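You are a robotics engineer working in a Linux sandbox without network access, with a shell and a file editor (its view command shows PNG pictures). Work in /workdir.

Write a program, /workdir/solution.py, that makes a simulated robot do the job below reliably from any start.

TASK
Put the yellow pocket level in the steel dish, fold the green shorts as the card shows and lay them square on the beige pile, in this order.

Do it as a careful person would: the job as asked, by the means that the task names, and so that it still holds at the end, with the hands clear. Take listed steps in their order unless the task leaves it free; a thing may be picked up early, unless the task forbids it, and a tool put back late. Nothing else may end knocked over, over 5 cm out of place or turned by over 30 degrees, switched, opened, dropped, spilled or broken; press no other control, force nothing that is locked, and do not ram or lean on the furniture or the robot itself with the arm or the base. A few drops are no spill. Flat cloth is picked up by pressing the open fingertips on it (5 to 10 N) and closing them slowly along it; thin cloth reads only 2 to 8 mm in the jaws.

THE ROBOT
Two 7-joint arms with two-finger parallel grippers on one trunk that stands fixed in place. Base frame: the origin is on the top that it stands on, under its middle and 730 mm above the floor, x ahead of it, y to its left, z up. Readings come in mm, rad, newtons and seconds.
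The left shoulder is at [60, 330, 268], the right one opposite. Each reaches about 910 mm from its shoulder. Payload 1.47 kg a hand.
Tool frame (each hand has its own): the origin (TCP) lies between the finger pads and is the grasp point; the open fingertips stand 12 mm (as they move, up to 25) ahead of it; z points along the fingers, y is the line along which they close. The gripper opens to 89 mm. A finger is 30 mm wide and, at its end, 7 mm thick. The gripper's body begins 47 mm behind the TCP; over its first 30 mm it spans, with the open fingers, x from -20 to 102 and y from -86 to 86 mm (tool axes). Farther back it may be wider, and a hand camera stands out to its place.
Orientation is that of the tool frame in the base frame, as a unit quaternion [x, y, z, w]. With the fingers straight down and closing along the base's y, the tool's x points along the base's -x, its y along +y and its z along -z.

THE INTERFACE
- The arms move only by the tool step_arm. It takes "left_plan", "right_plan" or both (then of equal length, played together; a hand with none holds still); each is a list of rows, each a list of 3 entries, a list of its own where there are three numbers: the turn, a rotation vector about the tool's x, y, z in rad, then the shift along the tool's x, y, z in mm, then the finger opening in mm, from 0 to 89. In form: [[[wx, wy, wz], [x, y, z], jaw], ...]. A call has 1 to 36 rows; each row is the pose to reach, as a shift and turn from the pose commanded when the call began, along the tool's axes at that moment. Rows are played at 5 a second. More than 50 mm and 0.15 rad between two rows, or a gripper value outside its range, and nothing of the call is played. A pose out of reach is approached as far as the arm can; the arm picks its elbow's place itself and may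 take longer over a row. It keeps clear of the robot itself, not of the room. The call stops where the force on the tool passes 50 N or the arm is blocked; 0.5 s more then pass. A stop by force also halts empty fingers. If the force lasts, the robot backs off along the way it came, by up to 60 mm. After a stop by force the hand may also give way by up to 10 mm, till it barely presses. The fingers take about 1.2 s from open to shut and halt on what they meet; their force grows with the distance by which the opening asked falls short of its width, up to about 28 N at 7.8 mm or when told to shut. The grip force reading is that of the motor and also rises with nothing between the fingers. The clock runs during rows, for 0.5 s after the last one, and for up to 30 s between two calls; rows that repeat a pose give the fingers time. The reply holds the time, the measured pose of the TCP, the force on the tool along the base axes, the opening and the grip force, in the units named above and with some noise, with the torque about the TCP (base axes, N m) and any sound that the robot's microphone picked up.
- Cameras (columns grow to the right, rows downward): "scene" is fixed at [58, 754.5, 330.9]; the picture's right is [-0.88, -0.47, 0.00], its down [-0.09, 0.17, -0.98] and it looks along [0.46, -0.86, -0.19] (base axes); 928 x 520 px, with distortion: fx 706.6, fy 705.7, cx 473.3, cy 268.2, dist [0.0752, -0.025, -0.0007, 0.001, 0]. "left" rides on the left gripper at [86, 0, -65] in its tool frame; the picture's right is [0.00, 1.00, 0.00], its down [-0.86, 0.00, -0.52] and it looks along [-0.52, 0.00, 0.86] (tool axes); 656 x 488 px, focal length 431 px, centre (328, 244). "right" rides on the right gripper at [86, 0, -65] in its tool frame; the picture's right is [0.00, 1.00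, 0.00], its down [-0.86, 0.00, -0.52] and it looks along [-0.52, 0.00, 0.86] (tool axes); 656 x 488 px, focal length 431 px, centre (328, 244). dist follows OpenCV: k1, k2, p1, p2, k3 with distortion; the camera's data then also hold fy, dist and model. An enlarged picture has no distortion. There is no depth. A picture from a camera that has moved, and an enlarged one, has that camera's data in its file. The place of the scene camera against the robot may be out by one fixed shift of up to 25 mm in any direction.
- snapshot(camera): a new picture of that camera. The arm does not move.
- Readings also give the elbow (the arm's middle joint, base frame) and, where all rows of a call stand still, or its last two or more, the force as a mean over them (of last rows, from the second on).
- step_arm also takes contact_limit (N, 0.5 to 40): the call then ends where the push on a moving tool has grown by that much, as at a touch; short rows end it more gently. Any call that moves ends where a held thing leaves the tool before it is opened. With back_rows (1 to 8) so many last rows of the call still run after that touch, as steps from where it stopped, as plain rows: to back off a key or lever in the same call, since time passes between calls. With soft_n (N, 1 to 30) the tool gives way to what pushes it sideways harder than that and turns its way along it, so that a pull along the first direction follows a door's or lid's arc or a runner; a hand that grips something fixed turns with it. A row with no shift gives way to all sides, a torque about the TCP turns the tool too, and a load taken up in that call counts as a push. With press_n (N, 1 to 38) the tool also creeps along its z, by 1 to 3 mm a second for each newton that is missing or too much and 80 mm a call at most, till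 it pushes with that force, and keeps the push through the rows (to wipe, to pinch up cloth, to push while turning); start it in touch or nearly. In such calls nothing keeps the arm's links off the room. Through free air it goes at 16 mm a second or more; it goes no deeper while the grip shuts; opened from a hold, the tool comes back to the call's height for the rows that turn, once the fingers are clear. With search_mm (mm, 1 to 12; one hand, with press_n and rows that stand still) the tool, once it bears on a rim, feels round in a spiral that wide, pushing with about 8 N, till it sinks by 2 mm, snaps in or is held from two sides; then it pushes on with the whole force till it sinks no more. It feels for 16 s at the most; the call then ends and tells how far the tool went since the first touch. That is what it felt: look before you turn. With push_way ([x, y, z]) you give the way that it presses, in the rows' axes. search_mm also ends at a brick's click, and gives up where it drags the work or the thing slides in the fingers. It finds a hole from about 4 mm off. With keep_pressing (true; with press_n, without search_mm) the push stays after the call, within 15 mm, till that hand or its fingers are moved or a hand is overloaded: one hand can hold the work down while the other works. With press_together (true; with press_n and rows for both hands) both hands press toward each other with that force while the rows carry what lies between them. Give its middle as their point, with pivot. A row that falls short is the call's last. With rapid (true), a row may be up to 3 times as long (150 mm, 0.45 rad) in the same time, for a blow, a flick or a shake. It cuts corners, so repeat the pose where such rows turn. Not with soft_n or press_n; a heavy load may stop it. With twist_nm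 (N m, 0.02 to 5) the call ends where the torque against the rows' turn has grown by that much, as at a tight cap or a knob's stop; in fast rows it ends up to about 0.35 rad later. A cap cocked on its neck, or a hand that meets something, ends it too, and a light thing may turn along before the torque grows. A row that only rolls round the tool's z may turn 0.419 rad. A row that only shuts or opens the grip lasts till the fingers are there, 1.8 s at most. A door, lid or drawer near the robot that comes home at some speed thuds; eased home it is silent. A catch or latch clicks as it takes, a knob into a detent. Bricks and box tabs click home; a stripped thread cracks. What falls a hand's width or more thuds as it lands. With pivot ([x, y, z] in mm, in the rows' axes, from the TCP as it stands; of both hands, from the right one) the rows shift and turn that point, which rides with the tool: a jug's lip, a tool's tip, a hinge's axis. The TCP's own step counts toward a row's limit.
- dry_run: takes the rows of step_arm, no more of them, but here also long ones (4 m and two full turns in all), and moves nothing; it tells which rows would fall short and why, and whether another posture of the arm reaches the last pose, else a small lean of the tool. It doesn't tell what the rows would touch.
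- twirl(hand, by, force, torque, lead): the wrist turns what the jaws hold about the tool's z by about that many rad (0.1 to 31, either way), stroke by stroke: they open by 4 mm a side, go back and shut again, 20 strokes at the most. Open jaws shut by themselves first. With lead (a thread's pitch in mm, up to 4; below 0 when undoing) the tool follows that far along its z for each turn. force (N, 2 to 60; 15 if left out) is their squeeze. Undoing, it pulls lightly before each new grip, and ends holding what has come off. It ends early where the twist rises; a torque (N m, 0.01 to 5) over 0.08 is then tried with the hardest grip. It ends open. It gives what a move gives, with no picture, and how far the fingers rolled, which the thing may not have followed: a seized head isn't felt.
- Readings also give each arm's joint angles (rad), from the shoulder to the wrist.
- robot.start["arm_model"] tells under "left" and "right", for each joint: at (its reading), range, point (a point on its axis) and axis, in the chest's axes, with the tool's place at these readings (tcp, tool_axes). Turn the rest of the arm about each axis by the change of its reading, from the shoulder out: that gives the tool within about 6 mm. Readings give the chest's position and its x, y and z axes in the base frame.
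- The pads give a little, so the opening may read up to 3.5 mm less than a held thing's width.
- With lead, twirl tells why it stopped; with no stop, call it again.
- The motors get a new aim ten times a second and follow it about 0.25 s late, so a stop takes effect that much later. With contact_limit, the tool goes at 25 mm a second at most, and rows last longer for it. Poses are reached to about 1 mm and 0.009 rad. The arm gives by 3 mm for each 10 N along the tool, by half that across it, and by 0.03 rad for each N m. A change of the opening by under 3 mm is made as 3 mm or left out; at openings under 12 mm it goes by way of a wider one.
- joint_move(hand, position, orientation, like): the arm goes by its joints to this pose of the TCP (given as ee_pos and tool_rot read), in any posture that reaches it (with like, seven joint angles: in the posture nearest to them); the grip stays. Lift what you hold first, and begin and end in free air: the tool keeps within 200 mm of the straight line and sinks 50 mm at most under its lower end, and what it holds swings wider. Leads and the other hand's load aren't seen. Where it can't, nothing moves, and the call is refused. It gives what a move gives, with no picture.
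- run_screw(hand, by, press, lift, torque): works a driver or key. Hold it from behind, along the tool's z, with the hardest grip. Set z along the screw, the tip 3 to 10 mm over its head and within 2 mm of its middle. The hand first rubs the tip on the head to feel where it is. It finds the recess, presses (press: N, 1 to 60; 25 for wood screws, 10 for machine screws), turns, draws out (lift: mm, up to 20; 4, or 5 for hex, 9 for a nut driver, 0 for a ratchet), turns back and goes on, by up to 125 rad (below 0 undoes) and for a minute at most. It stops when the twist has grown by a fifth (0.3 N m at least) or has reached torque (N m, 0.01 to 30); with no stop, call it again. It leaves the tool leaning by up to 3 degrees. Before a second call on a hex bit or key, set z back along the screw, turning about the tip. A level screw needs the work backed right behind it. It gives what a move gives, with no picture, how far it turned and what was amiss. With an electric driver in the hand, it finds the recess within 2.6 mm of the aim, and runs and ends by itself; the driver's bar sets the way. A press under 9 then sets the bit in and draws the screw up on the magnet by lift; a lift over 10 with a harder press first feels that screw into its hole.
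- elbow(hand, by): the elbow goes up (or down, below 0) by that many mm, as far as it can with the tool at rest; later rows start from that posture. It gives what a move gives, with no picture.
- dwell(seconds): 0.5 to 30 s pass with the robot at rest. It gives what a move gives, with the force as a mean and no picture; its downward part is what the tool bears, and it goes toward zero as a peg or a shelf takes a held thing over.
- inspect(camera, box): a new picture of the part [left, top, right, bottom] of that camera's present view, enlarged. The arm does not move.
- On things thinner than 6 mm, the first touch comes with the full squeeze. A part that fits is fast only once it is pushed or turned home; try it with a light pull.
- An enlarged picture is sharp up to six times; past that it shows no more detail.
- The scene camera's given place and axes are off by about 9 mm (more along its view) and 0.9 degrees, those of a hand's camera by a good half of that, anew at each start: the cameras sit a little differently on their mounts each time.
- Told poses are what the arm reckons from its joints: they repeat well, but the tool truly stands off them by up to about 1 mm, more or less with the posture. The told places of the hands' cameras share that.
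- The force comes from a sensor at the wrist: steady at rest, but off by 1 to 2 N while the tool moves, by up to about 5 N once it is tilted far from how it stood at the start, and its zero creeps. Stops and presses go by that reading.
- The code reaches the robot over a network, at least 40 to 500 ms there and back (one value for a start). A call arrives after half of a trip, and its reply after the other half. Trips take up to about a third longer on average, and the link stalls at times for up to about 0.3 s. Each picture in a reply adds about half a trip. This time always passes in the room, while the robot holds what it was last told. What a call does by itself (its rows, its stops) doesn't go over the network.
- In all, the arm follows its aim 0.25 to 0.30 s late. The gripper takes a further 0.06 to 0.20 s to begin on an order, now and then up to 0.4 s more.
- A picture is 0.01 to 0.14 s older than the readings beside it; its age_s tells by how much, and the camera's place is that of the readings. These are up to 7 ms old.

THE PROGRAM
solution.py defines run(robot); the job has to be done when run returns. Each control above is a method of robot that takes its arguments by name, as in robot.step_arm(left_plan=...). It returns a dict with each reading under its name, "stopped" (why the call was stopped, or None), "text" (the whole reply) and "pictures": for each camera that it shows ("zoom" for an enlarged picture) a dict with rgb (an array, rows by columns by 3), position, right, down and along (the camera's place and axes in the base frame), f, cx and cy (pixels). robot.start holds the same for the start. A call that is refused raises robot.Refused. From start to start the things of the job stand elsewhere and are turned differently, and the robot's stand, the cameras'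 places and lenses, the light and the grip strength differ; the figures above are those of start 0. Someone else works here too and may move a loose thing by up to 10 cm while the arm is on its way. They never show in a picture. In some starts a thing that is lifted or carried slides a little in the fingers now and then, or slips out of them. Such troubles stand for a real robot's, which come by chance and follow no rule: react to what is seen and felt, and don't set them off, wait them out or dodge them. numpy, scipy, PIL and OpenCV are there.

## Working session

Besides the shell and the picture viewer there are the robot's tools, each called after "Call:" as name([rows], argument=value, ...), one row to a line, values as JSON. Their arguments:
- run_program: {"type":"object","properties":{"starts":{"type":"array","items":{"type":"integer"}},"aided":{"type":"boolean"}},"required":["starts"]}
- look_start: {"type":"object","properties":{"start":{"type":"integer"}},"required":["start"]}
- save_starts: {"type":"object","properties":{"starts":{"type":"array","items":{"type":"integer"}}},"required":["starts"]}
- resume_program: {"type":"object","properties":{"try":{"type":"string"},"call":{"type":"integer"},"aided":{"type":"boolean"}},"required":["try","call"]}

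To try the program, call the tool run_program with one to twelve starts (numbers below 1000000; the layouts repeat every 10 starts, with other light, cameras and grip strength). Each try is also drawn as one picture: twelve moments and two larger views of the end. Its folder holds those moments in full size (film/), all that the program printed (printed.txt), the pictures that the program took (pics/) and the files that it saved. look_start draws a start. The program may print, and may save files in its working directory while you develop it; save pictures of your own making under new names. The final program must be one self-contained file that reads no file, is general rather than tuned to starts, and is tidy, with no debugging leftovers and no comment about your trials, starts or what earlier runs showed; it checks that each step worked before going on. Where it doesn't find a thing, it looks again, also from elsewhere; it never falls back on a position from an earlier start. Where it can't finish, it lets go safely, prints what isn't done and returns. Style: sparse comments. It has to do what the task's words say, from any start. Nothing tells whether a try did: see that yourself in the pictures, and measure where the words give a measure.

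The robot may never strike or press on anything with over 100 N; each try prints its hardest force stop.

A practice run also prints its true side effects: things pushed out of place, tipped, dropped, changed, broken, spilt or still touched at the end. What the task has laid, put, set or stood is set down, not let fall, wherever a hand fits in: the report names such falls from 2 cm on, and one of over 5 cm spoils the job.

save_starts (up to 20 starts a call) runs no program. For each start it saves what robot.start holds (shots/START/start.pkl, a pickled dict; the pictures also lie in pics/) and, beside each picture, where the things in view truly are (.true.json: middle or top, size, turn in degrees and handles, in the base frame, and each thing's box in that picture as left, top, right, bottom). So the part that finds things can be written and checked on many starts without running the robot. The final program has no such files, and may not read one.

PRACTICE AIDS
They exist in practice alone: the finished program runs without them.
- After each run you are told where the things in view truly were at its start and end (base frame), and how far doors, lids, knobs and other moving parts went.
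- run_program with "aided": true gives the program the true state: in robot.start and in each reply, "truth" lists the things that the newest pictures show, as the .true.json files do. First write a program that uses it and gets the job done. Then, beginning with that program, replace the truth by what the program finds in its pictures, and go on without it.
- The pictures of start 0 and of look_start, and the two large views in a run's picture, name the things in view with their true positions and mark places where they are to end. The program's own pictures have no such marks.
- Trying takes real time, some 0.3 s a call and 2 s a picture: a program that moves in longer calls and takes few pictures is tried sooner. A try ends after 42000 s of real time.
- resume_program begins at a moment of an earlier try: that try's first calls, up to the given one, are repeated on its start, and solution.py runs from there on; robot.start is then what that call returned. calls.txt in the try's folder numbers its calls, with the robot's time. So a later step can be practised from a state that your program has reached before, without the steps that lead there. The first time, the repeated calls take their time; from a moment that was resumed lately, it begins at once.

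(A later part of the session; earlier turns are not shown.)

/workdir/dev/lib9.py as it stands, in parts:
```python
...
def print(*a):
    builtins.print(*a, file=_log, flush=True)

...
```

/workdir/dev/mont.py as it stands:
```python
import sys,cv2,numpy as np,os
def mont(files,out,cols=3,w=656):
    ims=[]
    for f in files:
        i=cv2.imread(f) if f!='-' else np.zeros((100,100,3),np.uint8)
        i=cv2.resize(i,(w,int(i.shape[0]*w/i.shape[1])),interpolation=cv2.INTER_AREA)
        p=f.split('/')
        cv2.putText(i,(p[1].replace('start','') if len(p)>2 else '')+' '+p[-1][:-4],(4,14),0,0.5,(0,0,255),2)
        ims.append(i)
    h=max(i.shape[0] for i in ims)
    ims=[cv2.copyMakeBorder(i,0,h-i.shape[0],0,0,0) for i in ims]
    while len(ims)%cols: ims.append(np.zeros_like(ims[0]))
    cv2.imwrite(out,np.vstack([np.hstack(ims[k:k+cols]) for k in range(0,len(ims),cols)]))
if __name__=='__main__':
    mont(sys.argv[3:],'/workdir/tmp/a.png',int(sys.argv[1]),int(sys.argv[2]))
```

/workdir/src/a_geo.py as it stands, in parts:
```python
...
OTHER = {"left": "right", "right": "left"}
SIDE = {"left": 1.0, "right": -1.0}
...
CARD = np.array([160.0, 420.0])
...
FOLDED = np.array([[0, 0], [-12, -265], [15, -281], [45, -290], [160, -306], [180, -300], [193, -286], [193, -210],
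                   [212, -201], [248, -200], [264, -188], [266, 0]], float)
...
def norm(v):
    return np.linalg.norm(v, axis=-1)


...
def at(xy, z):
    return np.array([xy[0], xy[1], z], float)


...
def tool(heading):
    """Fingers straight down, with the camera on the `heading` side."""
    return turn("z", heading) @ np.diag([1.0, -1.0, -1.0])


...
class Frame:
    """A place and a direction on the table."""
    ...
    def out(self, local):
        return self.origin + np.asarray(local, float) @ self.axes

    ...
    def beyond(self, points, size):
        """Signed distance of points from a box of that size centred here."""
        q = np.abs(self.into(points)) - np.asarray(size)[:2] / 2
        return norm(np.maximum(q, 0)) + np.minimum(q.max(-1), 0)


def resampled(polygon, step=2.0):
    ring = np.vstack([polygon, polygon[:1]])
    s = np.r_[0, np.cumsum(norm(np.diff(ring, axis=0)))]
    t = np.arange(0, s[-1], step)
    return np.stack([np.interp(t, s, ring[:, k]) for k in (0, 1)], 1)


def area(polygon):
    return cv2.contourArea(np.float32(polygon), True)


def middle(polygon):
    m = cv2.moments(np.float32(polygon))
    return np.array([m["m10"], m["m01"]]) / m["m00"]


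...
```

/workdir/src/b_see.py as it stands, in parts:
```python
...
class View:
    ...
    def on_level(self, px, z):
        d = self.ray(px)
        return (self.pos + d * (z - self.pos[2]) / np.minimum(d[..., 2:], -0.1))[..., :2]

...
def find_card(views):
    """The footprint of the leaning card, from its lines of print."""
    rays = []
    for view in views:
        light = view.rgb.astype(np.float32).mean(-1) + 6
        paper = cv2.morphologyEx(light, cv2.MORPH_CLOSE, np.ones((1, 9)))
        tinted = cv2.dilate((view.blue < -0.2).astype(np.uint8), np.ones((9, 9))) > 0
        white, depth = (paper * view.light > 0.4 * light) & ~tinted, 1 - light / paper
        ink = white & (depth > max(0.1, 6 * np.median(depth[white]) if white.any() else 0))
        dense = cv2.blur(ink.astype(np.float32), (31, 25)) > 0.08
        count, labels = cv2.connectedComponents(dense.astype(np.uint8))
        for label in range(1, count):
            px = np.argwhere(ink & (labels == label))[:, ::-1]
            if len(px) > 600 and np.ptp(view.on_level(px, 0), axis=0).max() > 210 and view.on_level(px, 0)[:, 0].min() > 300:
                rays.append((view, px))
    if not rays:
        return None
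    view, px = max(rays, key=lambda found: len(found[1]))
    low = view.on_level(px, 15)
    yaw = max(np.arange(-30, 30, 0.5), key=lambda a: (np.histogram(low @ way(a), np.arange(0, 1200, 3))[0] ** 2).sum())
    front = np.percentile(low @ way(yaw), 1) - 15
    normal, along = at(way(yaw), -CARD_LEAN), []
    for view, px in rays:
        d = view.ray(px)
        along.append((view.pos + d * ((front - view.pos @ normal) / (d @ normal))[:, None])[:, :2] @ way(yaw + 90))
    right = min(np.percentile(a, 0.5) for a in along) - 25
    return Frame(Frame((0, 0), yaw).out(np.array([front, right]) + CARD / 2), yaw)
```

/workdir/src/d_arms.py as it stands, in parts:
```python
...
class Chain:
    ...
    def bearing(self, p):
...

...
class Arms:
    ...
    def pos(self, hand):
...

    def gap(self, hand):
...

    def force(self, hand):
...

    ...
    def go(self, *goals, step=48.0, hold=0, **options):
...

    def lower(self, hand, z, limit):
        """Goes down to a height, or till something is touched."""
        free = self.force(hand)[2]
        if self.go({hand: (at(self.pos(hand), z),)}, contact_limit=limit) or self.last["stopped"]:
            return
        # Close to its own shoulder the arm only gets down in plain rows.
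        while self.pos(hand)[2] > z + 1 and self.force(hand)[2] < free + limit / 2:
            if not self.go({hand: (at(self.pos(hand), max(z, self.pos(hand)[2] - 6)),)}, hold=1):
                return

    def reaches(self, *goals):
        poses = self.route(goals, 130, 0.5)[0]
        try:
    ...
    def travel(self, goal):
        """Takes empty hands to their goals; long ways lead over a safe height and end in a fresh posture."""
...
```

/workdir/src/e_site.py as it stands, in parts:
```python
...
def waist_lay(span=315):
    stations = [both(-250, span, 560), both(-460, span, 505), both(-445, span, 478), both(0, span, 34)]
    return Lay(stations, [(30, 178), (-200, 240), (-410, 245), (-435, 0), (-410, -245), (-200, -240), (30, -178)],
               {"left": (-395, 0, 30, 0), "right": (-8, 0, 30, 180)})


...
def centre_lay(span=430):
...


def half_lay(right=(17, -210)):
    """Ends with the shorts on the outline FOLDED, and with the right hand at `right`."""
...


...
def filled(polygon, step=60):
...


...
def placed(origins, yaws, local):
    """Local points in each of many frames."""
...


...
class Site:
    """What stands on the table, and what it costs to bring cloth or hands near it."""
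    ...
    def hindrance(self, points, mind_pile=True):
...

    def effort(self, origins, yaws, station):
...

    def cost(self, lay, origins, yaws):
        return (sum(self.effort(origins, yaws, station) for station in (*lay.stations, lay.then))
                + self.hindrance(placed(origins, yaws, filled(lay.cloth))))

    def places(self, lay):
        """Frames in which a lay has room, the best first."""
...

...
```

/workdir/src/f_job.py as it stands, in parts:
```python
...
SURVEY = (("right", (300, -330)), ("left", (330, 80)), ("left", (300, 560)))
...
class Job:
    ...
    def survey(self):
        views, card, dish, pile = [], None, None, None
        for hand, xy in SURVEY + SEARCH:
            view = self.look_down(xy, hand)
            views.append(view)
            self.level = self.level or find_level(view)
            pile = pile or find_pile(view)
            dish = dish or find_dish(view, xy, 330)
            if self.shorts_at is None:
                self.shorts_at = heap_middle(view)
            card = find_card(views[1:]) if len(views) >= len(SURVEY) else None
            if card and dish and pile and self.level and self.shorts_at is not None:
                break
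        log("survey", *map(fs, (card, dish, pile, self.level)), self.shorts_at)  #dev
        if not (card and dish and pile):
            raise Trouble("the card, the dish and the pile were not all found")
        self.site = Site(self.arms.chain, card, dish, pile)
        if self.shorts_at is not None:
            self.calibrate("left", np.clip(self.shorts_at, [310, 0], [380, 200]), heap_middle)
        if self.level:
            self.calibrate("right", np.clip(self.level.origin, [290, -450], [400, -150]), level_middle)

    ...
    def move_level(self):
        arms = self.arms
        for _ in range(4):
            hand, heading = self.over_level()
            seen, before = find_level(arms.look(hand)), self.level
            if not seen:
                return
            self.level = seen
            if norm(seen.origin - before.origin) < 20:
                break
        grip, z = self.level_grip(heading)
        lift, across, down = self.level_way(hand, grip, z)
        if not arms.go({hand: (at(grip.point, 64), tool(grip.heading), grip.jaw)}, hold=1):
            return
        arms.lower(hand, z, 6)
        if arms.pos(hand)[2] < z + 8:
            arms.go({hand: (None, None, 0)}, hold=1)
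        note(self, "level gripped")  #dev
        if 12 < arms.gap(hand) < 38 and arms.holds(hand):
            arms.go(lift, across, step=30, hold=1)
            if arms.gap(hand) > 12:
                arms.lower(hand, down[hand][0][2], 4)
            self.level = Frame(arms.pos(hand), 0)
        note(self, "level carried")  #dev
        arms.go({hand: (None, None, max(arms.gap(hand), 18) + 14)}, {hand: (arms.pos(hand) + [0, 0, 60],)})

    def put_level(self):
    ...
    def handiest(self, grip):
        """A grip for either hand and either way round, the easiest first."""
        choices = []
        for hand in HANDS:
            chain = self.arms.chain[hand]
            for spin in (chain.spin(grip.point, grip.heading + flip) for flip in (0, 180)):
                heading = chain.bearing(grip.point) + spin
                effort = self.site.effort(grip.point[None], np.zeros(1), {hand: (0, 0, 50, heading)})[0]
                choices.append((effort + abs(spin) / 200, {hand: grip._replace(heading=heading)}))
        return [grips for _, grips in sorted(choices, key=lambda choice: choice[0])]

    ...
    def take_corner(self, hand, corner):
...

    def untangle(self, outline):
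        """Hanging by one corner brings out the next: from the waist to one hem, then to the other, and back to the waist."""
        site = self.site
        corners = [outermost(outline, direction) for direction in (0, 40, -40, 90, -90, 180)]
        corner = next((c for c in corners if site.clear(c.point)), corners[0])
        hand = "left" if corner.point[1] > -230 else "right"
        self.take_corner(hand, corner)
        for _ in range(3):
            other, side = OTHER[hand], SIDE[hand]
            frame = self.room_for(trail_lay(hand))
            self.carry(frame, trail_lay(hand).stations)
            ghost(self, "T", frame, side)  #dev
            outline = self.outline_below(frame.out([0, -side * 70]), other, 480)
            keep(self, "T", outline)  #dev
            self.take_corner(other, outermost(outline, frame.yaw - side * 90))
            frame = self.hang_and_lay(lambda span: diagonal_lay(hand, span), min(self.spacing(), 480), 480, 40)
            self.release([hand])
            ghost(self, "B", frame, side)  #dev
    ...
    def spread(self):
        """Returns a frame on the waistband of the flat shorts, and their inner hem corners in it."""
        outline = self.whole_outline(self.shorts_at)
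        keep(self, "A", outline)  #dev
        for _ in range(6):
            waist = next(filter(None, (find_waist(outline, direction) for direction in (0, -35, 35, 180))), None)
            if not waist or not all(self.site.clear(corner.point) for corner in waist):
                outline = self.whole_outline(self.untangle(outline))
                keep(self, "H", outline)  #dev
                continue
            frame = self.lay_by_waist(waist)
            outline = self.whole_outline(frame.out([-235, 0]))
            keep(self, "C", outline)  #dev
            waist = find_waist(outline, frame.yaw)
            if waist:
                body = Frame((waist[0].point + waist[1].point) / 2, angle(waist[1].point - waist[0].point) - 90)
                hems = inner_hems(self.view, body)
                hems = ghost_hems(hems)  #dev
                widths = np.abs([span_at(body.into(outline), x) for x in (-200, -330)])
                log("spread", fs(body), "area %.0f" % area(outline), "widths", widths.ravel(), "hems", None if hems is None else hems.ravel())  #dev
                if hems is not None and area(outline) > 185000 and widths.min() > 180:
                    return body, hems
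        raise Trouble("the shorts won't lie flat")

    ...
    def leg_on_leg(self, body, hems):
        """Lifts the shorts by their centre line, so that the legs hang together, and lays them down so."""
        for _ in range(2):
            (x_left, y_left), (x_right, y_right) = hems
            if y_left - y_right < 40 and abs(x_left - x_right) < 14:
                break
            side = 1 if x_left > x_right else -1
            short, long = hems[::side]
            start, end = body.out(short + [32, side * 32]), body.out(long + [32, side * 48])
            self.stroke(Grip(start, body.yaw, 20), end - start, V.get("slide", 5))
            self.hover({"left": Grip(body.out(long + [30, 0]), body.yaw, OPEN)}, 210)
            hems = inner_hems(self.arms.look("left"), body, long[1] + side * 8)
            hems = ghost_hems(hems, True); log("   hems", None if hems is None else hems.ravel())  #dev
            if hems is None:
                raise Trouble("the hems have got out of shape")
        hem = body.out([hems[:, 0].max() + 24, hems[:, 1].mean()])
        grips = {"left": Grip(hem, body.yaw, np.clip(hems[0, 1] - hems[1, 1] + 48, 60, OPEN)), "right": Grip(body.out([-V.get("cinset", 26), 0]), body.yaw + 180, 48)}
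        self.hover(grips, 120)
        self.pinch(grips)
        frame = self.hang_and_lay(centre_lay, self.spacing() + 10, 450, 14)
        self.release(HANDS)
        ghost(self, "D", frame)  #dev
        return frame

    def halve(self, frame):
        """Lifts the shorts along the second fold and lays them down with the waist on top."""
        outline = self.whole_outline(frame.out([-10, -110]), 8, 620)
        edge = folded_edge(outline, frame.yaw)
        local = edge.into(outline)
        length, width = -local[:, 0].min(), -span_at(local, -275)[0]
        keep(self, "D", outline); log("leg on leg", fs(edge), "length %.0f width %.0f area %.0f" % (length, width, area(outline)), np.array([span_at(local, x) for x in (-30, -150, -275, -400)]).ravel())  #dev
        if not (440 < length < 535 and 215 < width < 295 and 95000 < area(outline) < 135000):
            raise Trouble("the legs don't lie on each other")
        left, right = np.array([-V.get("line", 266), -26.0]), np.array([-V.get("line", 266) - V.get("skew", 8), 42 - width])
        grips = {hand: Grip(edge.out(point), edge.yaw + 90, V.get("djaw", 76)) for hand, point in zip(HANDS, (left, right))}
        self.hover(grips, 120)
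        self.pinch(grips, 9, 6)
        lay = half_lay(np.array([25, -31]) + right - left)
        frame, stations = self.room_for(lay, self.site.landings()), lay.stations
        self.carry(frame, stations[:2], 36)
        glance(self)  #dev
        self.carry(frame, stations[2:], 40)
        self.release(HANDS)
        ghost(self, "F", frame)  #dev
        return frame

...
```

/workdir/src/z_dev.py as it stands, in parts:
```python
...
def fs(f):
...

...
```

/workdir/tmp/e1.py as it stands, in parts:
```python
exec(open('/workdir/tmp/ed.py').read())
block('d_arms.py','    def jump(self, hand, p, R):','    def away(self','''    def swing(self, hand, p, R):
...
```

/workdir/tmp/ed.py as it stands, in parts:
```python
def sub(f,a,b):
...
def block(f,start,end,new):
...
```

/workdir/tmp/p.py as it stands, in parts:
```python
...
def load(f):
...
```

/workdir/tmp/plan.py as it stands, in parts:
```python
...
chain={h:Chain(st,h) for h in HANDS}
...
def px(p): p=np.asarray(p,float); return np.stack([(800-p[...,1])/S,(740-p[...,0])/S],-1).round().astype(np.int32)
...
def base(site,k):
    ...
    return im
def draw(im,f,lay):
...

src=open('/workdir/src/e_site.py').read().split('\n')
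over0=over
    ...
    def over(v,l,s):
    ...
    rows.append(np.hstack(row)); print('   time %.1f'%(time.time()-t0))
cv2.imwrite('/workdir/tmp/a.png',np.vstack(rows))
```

```bash
cd /workdir; sed -n 40,80p tmp/plan.py; cat > tmp/plan2.py <<'E'
src=open('/workdir/tmp/plan.py').read()
exec(src[:src.index("src=open")])
log=lambda *a: None
ims=[]
for k,(card,dish,pile) in enumerate(sites):
    site=Site(chain,*(Frame(*f) for f in (card,dish,pile)))
    lay=half_lay()
    st2=[{h:(*s[:2],s[2]+32,s[3]) for h,s in d.items()} for d in lay.stations]
    x,y,yaws=np.mgrid[60:420:10,150:760:10,-48:49:6].reshape(3,-1)
    O=np.c_[x,y]
    eff=sum(site.effort(O,yaws,s) for s in st2)
    keep=np.argsort(eff)[:12000]; O,yaws,eff=O[keep],yaws[keep],eff[keep]
    pts=placed(O,yaws,resampled(FOLDED,30))
    hind=site.hindrance(placed(O,yaws,filled(lay.cloth)),False)
    rigid=(over(-site.card.beyond(pts,CARD),-20,4)+over(-norm(pts-chain['left'].shoulder[:2]),-85,4)).max(-1)
    c=middle(FOLDED)
    move=norm(placed(O,yaws,c)[:,0]-site.pile.out(c)); rot=np.abs(yaws-site.pile.yaw)
    cost=eff+hind+rigid+move/60+rot/10
    b=np.argmin(cost)
    print(k,'P',O[b],yaws[b],'eff %.1f hind %.1f rigid %.1f move %.0f rot %.0f'%(eff[b],hind[b],rigid[b],move[b],rot[b]))
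    im=base(site,k); f=Frame(O[b],yaws[b])
    cv2.polylines(im,[px(f.out(FOLDED))],True,(0,100,200),2); draw(im,f,lay)
    site.pile=f
    d=next(site.places(centre_lay())); print('    D',fs(d),'%.1f'%site.cost(centre_lay(),d.origin[None],np.array([d.yaw]))[0]); draw(im,d,centre_lay())
    ims.append(im)
ims+= [np.zeros_like(ims[0])]*2
cv2.imwrite('/workdir/tmp/a.png',cv2.resize(np.vstack([np.hstack(ims[i:i+3]) for i in range(0,12,3)]),None,fx=1.5,fy=1.5))
E
time python3 tmp/plan2.py
```

```text
    site.cost(lay,f.origin[None],np.array([f.yaw])); over=over0
    print('      ',['%.0f %s (%s,%s)'%(v,src[k[0]-1].strip()[12:30],k[1],k[2]) for k,v in rec.items() if v>2.5])
rows=[]
for k in [int(a) for a in sys.argv[1]]:
    site=Site(chain,*[Frame(*f) for f in sites[k]]); row=[]; t0=time.time(); print('L',k)
    im=base(site,k)
    for lay in (trail_lay('left'),diagonal_lay('left')):
        f=site.place(lay)[1]; why(site,lay,f); draw(im,f,lay)
    row.append(im)
    f=site.place(hem_lay())[1]; why(site,hem_lay(),f); row.append(draw(base(site,k),f,hem_lay()))
    opts={h:[site.place(l(h)) for l in (waist_lay,centre_lay)] for h in HANDS}
    far=min(opts,key=lambda h:opts[h][0][0]+opts[h][1][0]); print('   far',far)
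    for (c,f),l in zip(opts[far],(waist_lay,centre_lay)):
        why(site,l(far),f); row.append(draw(base(site,k),f,l(far)))
    f=site.landing(); why(site,half_lay(),f); im=draw(base(site,k),f,half_lay()); g,tr=site.drag(f)
    cv2.polylines(im,[px(np.array([t.out(g) for t in tr]))],False,(255,0,255),1)
    for t in tr[4::4]: cv2.polylines(im,[px(t.out(FOLDED))],True,(200,200,0),1)
    row.append(im)
    rows.append(np.hstack(row)); print('   time %.1f'%(time.time()-t0))
cv2.imwrite('/workdir/tmp/a.png',np.vstack(rows))
0 P [220 360] -6 eff 0.5 hind 0.0 rigid 0.0 move 60 rot 2
    D (455,-60,-48.0) 70.5
1 P [240 300] -6 eff 0.0 hind 0.0 rigid 0.0 move 480 rot 1
    D (425,-15,-40.0) 105.1
2 P [210 340] -12 eff 1.1 hind 0.0 rigid 0.0 move 335 rot 2
    D (455,180,-48.0) 87.1
3 P [230 370] -6 eff 0.2 hind 0.1 rigid 0.0 move 306 rot 1
    D (410,45,-32.0) 79.9
4 P [170 210] 24 eff 0.2 hind 0.0 rigid 0.0 move 491 rot 0
    D (455,180,-48.0) 105.3
5 P [200 250] 18 eff 0.3 hind 0.0 rigid 0.0 move 405 rot 1
    D (455,195,-48.0) 104.5
6 P [250 350] -12 eff 0.0 hind 0.0 rigid 0.0 move 451 rot 4
    D (455,-45,-48.0) 100.3
7 P [240 310] -6 eff 0.0 hind 0.0 rigid 0.0 move 366 rot 2
    D (425,0,-40.0) 100.7
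8 P [210 370] 0 eff 0.9 hind 0.0 rigid 0.0 move 108 rot 0
    D (455,-60,-48.0) 54.3
9 P [200 250] 12 eff 0.1 hind 0.1 rigid 0.0 move 385 rot 2
    D (425,-15,-40.0) 96.9
real	0m9.110s
user	0m8.483s
sys	0m0.597s
```

View /workdir/tmp/a.png

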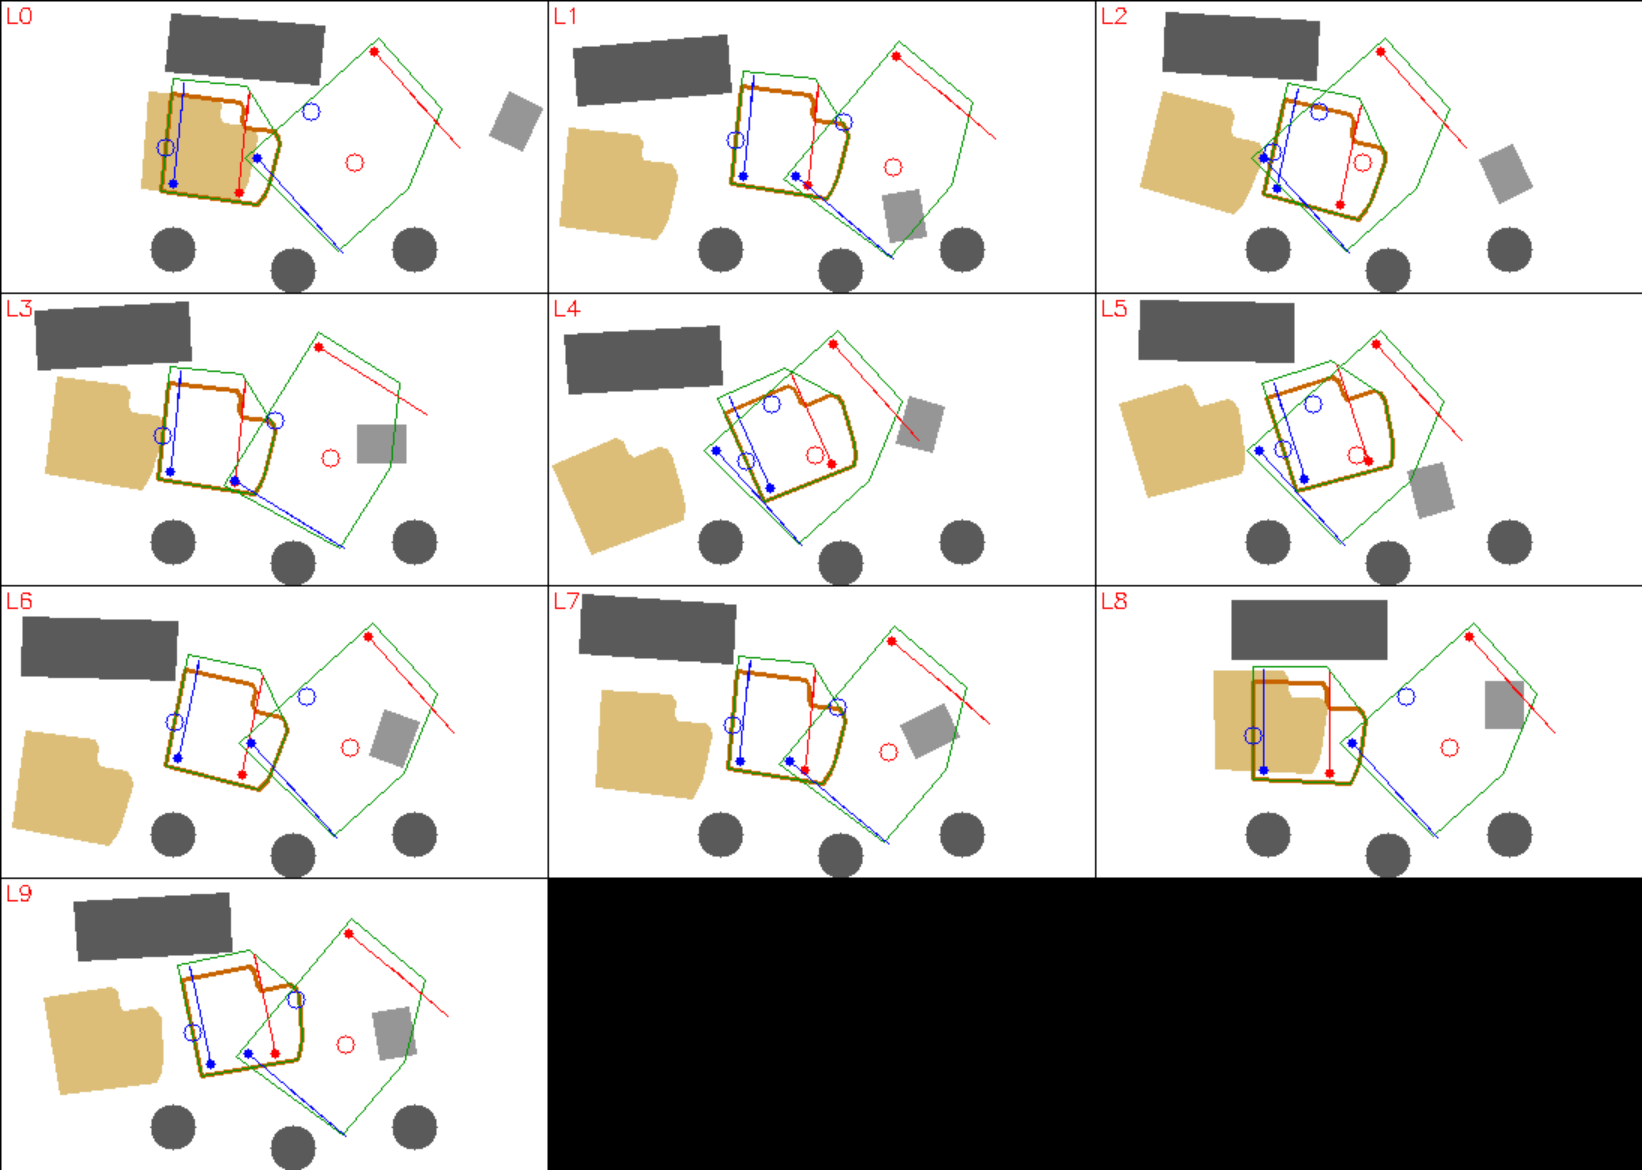

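```bash
cd /workdir; for s in 122 123 126 129 131 125; do ls runs/026_start$s/k*F.png 2>/dev/null | tr '\n' ' '; echo; done; f(){ ls runs/026_start$1/k*F.png | sed -n $2p; }; python3 dev/mont.py 4 450 $(f 126 1) $(f 126 2) $(f 131 1) $(f 131 2) $(f 122 1) $(f 122 2) $(f 123 1) $(f 123 2) $(f 129 1) $(f 129 2) $(ls runs/026_start126/k*D.png|tail -1) $(ls runs/026_start131/k*D.png|tail -1)
```

```text
runs/026_start122/k14F.png runs/026_start122/k15F.png 
runs/026_start123/k07F.png runs/026_start123/k08F.png 
runs/026_start126/k08F.png runs/026_start126/k09F.png runs/026_start126/k10F.png runs/026_start126/k11F.png 
runs/026_start129/k09F.png runs/026_start129/k10F.png 
runs/026_start131/k09F.png runs/026_start131/k10F.png runs/026_start131/k11F.png runs/026_start131/k12F.png 
```

View /workdir/tmp/a.png

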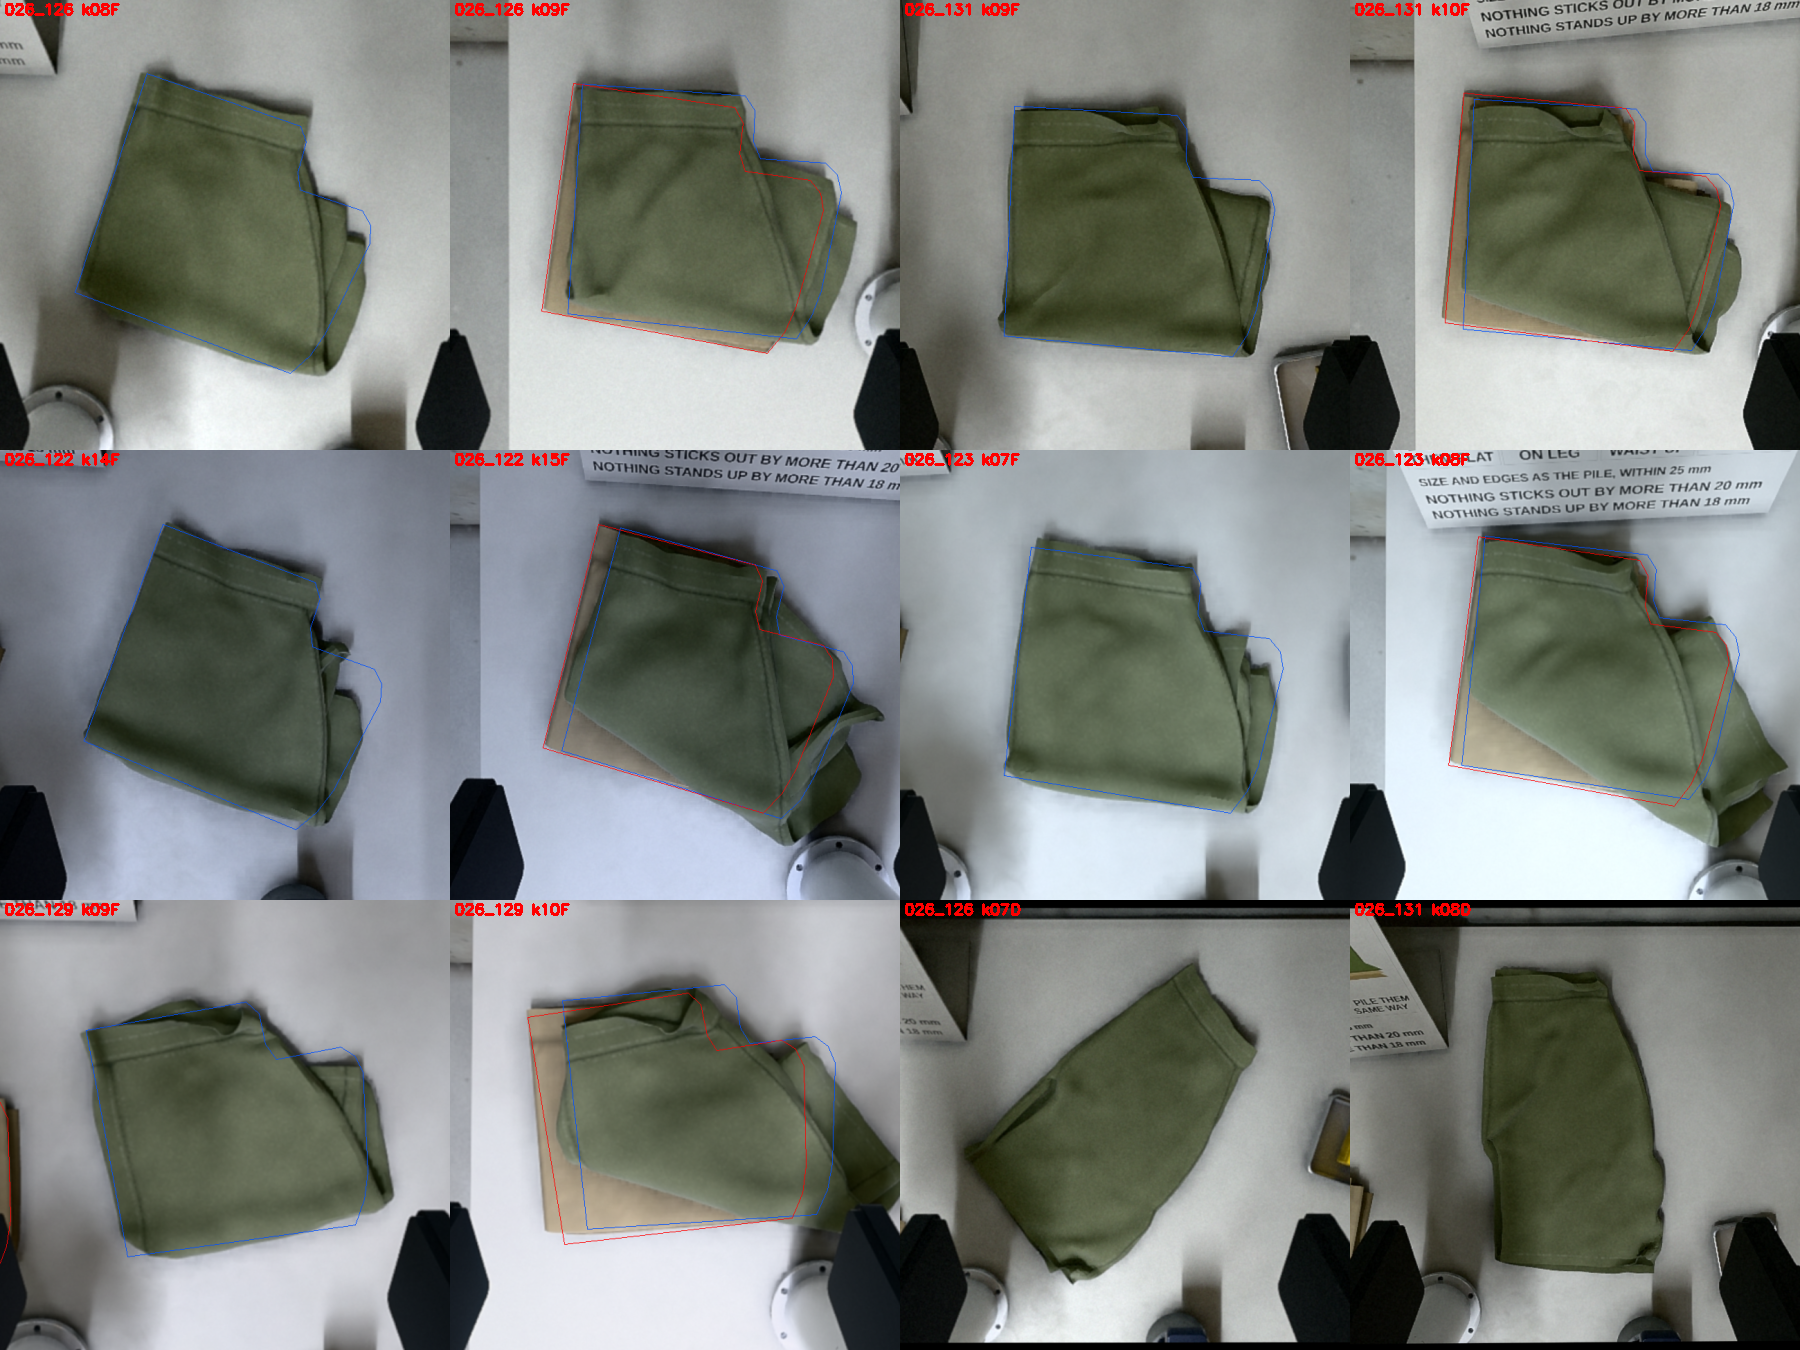

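```bash
cd /workdir; for s in 126 131; do grep -E "^== k..[DF]|green|PAT|NUDGE|pinched|dragged" runs/026_start$s/log.txt | awk '/^== k..D/{p=1} p' | sed -E 's/own_corners=.*top_z/top_z/' | cut -c1-170; ls runs/026_start$s/pics/*scene.png | tail -12 | tr '\n' ' '; done
```

```text
== k07D t=281.2 real=4979 area 119777
      T green work s centre=[363,89,8] top_z=48 lies_open=0.49
   pinched t=296.1 real=5259 | l [431, 180, 29] g10.1 F[-0.4, 0.6, 9.5] | r [250, 57, 29] g10.1 F[1.0, 0.5, 9.0]
      T green work s centre=[479,88,182] top_z=316 lies_open=0.1
== k08F t=318.9 real=5657 area 77837
      T green work s centre=[299,147,12] top_z=42 lies_open=0.32
   pinched t=330.8 real=5909 | l [281, 275, 32] g7.6 F[-1.3, -1.6, 8.6]
   dragged t=337.0 real=6143 | l [125, 712, 84] g3.9 F[0.1, -1.9, -0.1]
      T green work s centre=[181,594,45] top_z=87 lies_open=0.3
== k09F t=343.7 real=6262 area 72376
      T green work s centre=[180,593,43] top_z=82 lies_open=0.31
      T green work s centre=[180,593,43] top_z=82 lies_open=0.31
NUDGE at [ 85.9 -60. ] by [-4.1 24.3] -4.3 press 3
== k10F t=360.5 real=6518 area 73795
      T green work s centre=[179,599,43] top_z=85 lies_open=0.31
PAT [np.float64(57.93103448275862), -28]
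      T green work s centre=[179,599,43] top_z=85 lies_open=0.31
PAT [25, -40]
      T green work s centre=[179,599,43] top_z=85 lies_open=0.31
PAT [20, -215]
      T green work s centre=[179,599,43] top_z=85 lies_open=0.31
PAT [240, -50]
      T green work s centre=[179,599,43] top_z=85 lies_open=0.31
PAT [235, -150]
      T green work s centre=[179,599,42] top_z=73 lies_open=0.31
== k11F t=410.6 real=7243 area 73983
      T green work s centre=[179,599,42] top_z=73 lies_open=0.31
runs/026_start126/pics/077_scene.png runs/026_start126/pics/096_scene.png runs/026_start126/pics/137_scene.png runs/026_start126/pics/172_scene.png runs/026_start126/pics/192_scene.png runs/026_start126/pics/211_scene.png runs/026_start126/pics/217_scene.png runs/026_start126/pics/240_scene.png runs/026_start126/pics/248_scene.png runs/026_start126/pics/256_scene.png runs/026_start126/pics/264_scene.png runs/026_start126/pics/272_scene.png == k08D t=246.7 real=4853 area 117364
      T green work s centre=[367,129,8] top_z=45 lies_open=0.49
   pinched t=263.9 real=5247 | l [347, 243, 30] g10.0 F[2.1, -0.3, 9.0] | r [318, 32, 30] g10.4 F[0.1, -0.1, 9.8]
      T green work s centre=[521,52,186] top_z=315 lies_open=09
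== k09F t=285.4 real=5642 area 72065
      T green work s centre=[332,69,12] top_z=51 lies_open=0.3
   pinched t=297.8 real=5978 | l [304, 180, 34] g8.4 F[-0.7, -2.3, 10.9]
   dragged t=304.6 real=6256 | l [185, 730, 84] g7.2 F[0.4, -1.4, -0.9]
      T green work s centre=[211,606,47] top_z=86 lies_open=0.28
== k10F t=311.9 real=6357 area 66364
      T green work s centre=[210,606,45] top_z=84 lies_open=0.29
      T green work s centre=[210,606,45] top_z=84 lies_open=0.29
PAT [np.float64(80.34482758620689), -28]
      T green work s centre=[210,606,45] top_z=84 lies_open=0.29
PAT [25, -40]
      T green work s centre=[210,606,45] top_z=84 lies_open=0.29
PAT [20, -215]
      T green work s centre=[210,606,45] top_z=84 lies_open=0.3
PAT [240, -50]
      T green work s centre=[210,606,44] top_z=84 lies_open=0.3
PAT [235, -150]
      T green work s centre=[210,606,44] top_z=75 lies_open=0.3
== k11F t=363.1 real=7228 area 67702
      T green work s centre=[210,606,44] top_z=75 lies_open=0.3
NUDGE at [127.4 -56.7] by [ 4.5 15.6] -0.8 press 8
== k12F t=378.2 real=7457 area 68056
      T green work s centre=[211,610,44] top_z=76 lies_open=0.3
runs/026_start131/pics/075_scene.png runs/026_start131/pics/101_scene.png runs/026_start131/pics/131_scene.png runs/026_start131/pics/164_scene.png runs/026_start131/pics/184_scene.png runs/026_start131/pics/204_scene.png runs/026_start131/pics/210_scene.png runs/026_start131/pics/220_scene.png runs/026_start131/pics/228_scene.png runs/026_start131/pics/236_scene.png runs/026_start131/pics/244_scene.png runs/026_start131/pics/252_scene.png 
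```

```bash
cd /workdir; python3 - <<'E'
import cv2,json,numpy as np
ims=[]
for f in ['runs/026_start126/pics/217_scene','runs/026_start126/pics/272_scene','runs/026_start131/pics/210_scene','runs/026_start131/pics/252_scene']:
    j=json.load(open(f+'.json')); im=cv2.imread(f+'.png')
    R=np.array([j['right'],j['down'],j['along']]); c=np.array([200,605,45.])-j['position']; q=R@c
    u,v=q[:2]/q[2]*j['f']+[j['cx'],j['cy']]; s=230*j['f']/q[2]
    print(j['position'],u,v,s)
    M=np.array([[450/s,0,450-u*450/s],[0,450/s,280-v*450/s]])
    ims.append(cv2.warpAffine(im,M,(900,560),flags=cv2.INTER_CUBIC))
cv2.imwrite('tmp/a.png',np.vstack([np.hstack(ims[:2]),np.hstack(ims[2:])]))
E
```

```text
[-111.7, 1091.4, 342.9] 518.9804161631791 474.73009749716266 260.9969064291289
[-111.7, 1091.4, 342.9] 518.9804161631791 474.73009749716266 260.9969064291289
[19.6, 1125.6, 462.6] 536.0324625081943 483.79800444370943 246.65048555624486
[19.6, 1125.6, 462.6] 536.0324625081943 483.79800444370943 246.65048555624486
```

View /workdir/tmp/a.png

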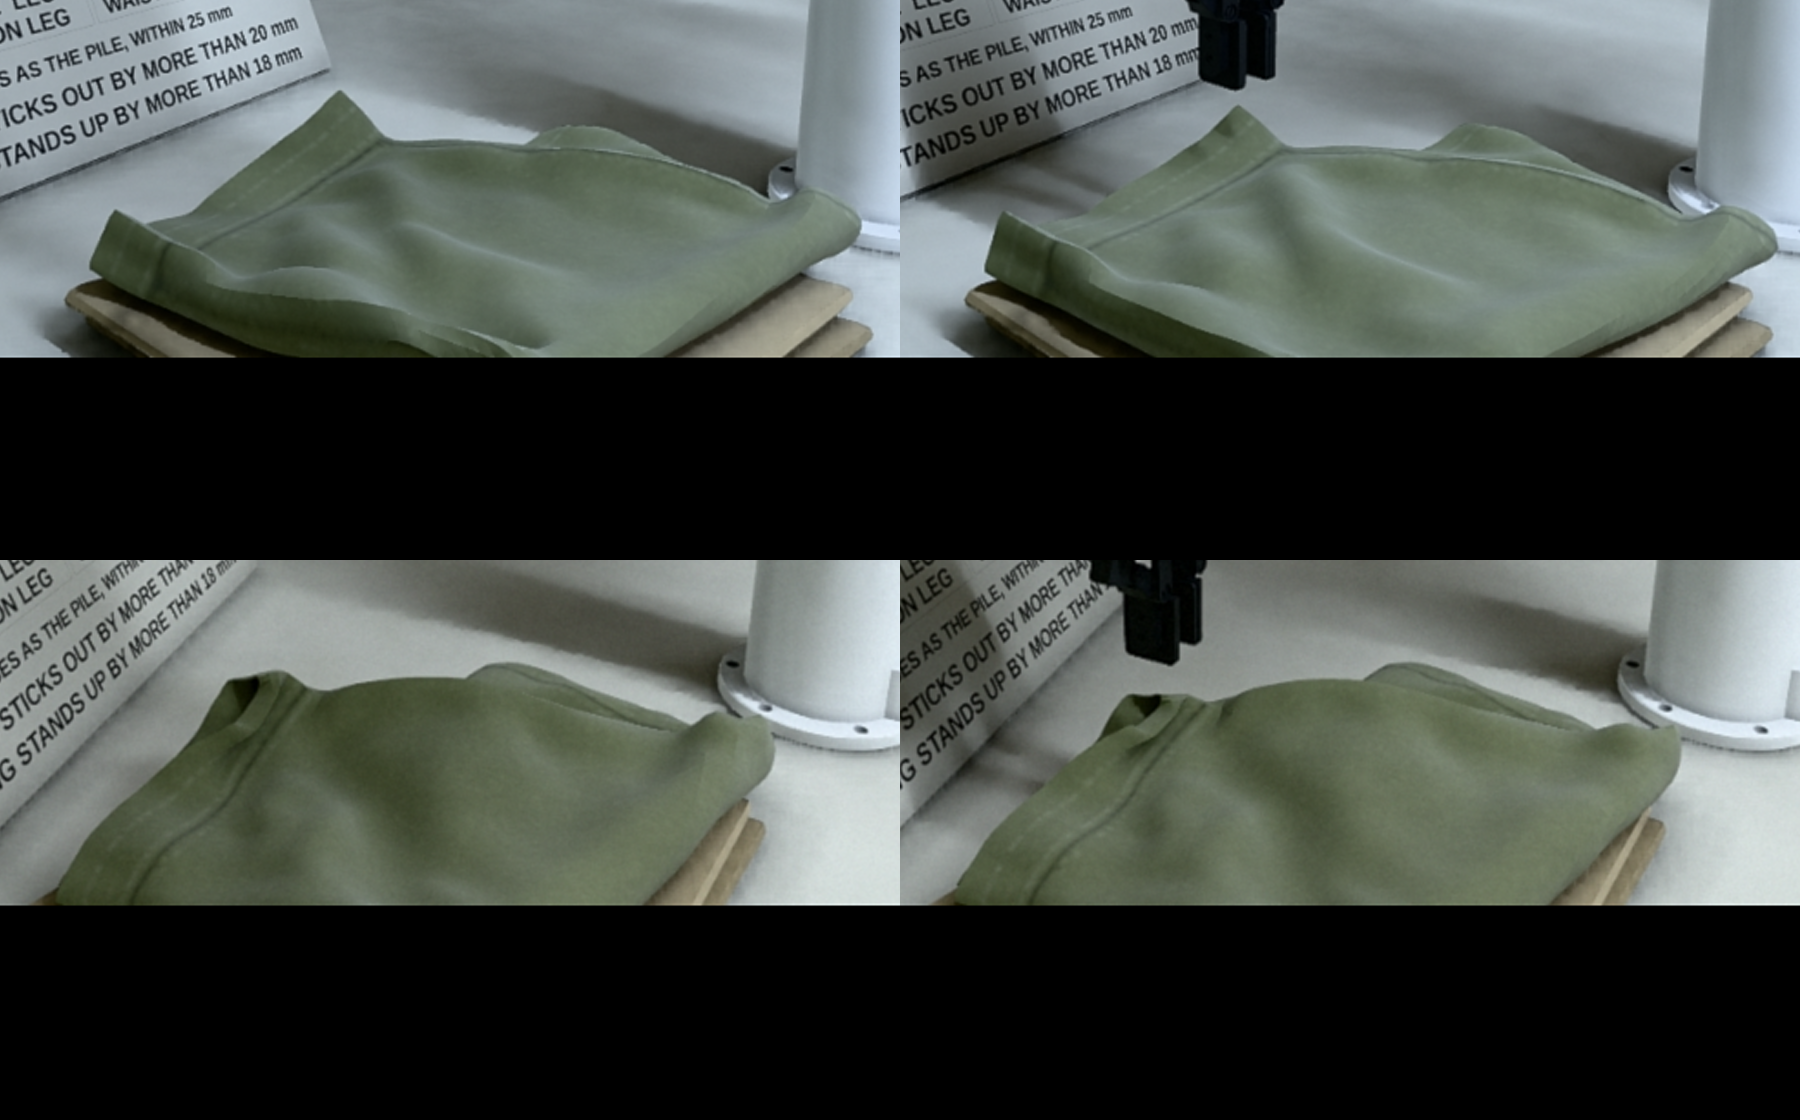

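```bash
cd /workdir; cat tmp/ed.py; cat > tmp/e27.py <<'E'
exec(open('/workdir/tmp/ed.py').read())
# card
sub('b_see','''    view, px = max(rays, key=lambda found: len(found[1]))
    low = view.on_level(px, 15)
''','''    view, px = max(rays, key=lambda found: len(found[1]))
    low = view.on_level(px, 15)
    rays = [(view, px) for view, px in rays if abs(np.median(view.on_level(px, 15)[:, 1]) - np.median(low[:, 1])) < CARD[1] / 2]
''')
sub('f_job','''            card = find_card(views[1:]) if len(views) >= len(SURVEY) else None
''','''            if len(views) >= len(SURVEY):
                card = card or find_card(views[1:])
''')
# lowering
block('d_arms','    def lower(self','        # Close to its own','''    def lower(self, hand, z, limit):
        """Goes down to a height, or till a touch is felt twice at the same place."""
        free = self.force(hand)[2]
        for _ in range(5):
            before = self.pos(hand)[2]
            if self.go({hand: (at(self.pos(hand), z),)}, contact_limit=limit):
                return
            if not self.last["stopped"]:
                break
            if before - self.pos(hand)[2] < 3:
                return
''')
sub('f_job','''                arms.lower(hand, down[hand][0][2], 4)
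            self.level''','''                arms.lower(hand, down[hand][0][2], 4)
            if arms.gap(hand) > 12 and arms.pos(hand)[2] > z + 13:
                arms.go(across, {hand: (*lift[hand], tool(grip.heading))}, step=30, hold=1)
                arms.lower(hand, z, 4)
            self.level''')
# first grip, parking
sub('f_job','''        hand = "left" if corner.point[1] > -230 else "right"
        self.take_corner(hand, corner)
        for _ in range(3):
            other, side = OTHER[hand], SIDE[hand]
''','''        hand = "right" if site.strain("right", corner.point) < 12 else "left"
        self.take_corner(hand, corner)
        for _ in range(3):
            other, side = OTHER[hand], SIDE[hand]
            self.travel({})
''')
sub('e_site','''    def cost(self, lay''','''    def strain(self, hand, xy, heading=None):
        """The effort of one grip on the table."""
        heading = self.chain[hand].bearing(xy) if heading is None else heading
        return self.effort(xy[None], np.zeros(1), {hand: (0, 0, 50, heading)})[0]

    def cost(self, lay''')
sub('f_job','''                effort = self.site.effort(grip.point[None], np.zeros(1), {hand: (0, 0, 50, heading)})[0]
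                choices.append((effort + abs(spin) / 200,''','''                choices.append((self.site.strain(hand, grip.point, heading) + abs(spin) / 200,''')
# C acceptance
sub('f_job','area(outline) > 185000 and widths.min() > 180','area(outline) > 155000 and widths.min() > 150')
sub('e_site','{"left": (-395, 0, 30, 0), "right": (-8, 0, 30, 180)}','{"left": (-415, -25, 30, 0), "right": (-8, 0, 30, 180)}')
sub('f_job','''            side = 1 if x_left > x_right else -1
''','''            side = 1 if x_left > x_right else -1
            if abs(x_left - x_right) < 14:
                side = min((side, -side), key=lambda s: self.site.strain("left", body.out(hems[::s][1] + [24, 0])) // 3)
''')
sub('f_job','V.get("skew", 8)','V.get("skew", 2)')
E
python3 tmp/e27.py; grep -h "posture" runs/026_*/log.txt | head -20
```

```text
def sub(f,a,b):
    f='/workdir/src/'+f; s=open(f).read(); assert s.count(a)==1,(f,s.count(a),a); open(f,'w').write(s.replace(a,b))
def block(f,start,end,new):
    f='/workdir/src/'+f; s=open(f).read(); assert s.count(start)==1,(f,start); i=s.index(start); j=s.index(end,i+1) if end else len(s); open(f,'w').write(s[:i]+new+s[j:])
   ?? right hand would fall short: row 8, 9, 10, 11, 12, 13 (row 8: the arm would meet the robot's body; short by 16.0 mm and 1.676 rad; another posture of the arm reaches the last pose)
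   ?? right hand would fall short: row 8, 9, 10, 11, 12 (row 8: the arm would meet the robot's body; short by 15.0 mm and 1.588 rad; another posture of the arm reaches the last pose)
   ?? right hand would fall short: row 8, 9, 10, 11, 12, 13 (row 8: the arm would meet the robot's body; short by 18.0 mm and 1.78 rad; another posture of the arm reaches the last pose)
   ?? right hand would fall short: row 8, 9, 10, 11, 12, 13 (row 8: the arm would meet the robot's body; short by 16.0 mm and 1.728 rad; another posture of the arm reaches the last pose)
   ?? right hand would fall short: row 8, 9, 10, 11, 12, 13 (row 8: the arm would meet the robot's body; short by 18.0 mm and 1.833 rad; another posture of the arm reaches the last pose)
   ?? right hand would fall short: row 8, 9, 10, 11, 12, 13 (row 8: the arm would meet the robot's body; short by 19.0 mm and 1.955 rad; another posture of the arm reaches the last pose)
   ?? right hand would fall short: row 5, 6, 7, 8, 9, 10 (row 5: the arm would meet the other arm; short by 88.0 mm and 0.017 rad; another posture of the arm reaches the last pose)
   ?? right hand would fall short: row 5, 6, 7, 8, 9, 10, 11 (row 5: the arm would meet the other arm; short by 123.0 mm and 0.017 rad; another posture of the arm reaches the last pose)
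   ?? right hand would fall short: row 5, 6, 7, 8, 9, 10, 11 (row 5: the arm would meet the other arm; short by 40.0 mm and 0.0 rad; another posture of the arm reaches the last pose)
   ?? right hand would fall short: row 5, 6, 7, 8, 9, 10 (row 5: the arm would meet the other arm; short by 104.0 mm and 0.017 rad; another posture of the arm reaches the last pose)
   ?? left hand would fall short: row 8, 9, 10, 11, 12, 13, 14, 15, 16, 17, 18, 19 (row 8: the arm would meet the other arm; short by 21.0 mm and 2.182 rad; another posture of the arm reaches the last pose)
   ?? left hand would fall short: row 8, 9, 10, 11, 12, 13, 14, 15, 16, 17, 18, 19, 20 (row 8: the arm would meet the other arm; short by 24.0 mm and 2.531 rad; another posture of the arm reaches the last pose)
   ?? left hand would fall short: row 8, 9, 10, 11, 12, 13, 14, 15, 17, 18, 19 (row 8: the arm would meet the other arm; short by 21.0 mm and 2.164 rad; another posture of the arm reaches the last pose) / right hand would fall short: row 15 (row 15: the arm would meet the other arm; short by 72.0 mm and 0.0 rad; another posture of the
   ?? left hand would fall short: row 8, 9, 10, 11, 12, 13, 14, 15, 16, 17, 18, 19 (row 8: the arm would meet the other arm; short by 22.0 mm and 2.182 rad; another posture of the arm reaches the last pose)
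   ?? left hand would fall short: row 8, 9, 10, 11, 12, 13, 14, 15, 16, 17, 18, 19 (row 8: the arm would meet the other arm; short by 23.0 mm and 2.199 rad; another posture of the arm reaches the last pose)
   ?? left hand would fall short: row 8, 9, 10, 11, 12, 13, 14, 15, 16, 17, 18, 19 (row 8: the arm would meet the other arm; short by 23.0 mm and 2.199 rad; another posture of the arm reaches the last pose)
   ?? left hand would fall short: row 9, 10, 11, 12 (row 9: the arm is stretched; short by 61.0 mm and 4.206 rad; another posture of the arm reaches the last pose)
   ?? left hand would fall short: row 9, 10, 11, 12 (row 9: the arm is stretched; short by 65.0 mm and 4.625 rad; another posture of the arm reaches the last pose)
   ?? left hand would fall short: row 9, 10, 11, 12 (row 9: the arm is stretched; short by 68.0 mm and 4.8 rad; another posture of the arm reaches the last pose)
   ?? right hand would fall short: row 7, 8 (row 7: the arm would meet the other arm; short by 110.0 mm and 0.209 rad; another posture of the arm reaches the last pose)Traceback (most recent call last):
  File "/workdir/tmp/e27.py", line 3, in <module>
    sub('b_see','''    view, px = max(rays, key=lambda found: len(found[1]))
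    ~~~^^^^^^^^^^^^^^^^^^^^^^^^^^^^^^^^^^^^^^^^^^^^^^^^^^^^^^^^^^^^^^^^^^^^^
        low = view.on_level(px, 15)
        ^^^^^^^^^^^^^^^^^^^^^^^^^^^
    ...<2 lines>...
        rays = [(view, px) for view, px in rays if abs(np.median(view.on_level(px, 15)[:, 1]) - np.median(low[:, 1])) < CARD[1] / 2]
        ^^^^^^^^^^^^^^^^^^^^^^^^^^^^^^^^^^^^^^^^^^^^^^^^^^^^^^^^^^^^^^^^^^^^^^^^^^^^^^^^^^^^^^^^^^^^^^^^^^^^^^^^^^^^^^^^^^^^^^^^^^^^
    ''')
    ^^^^
  File "<string>", line 2, in sub
FileNotFoundError: [Errno 2] No such file or directory: '/workdir/src/b_see'
```

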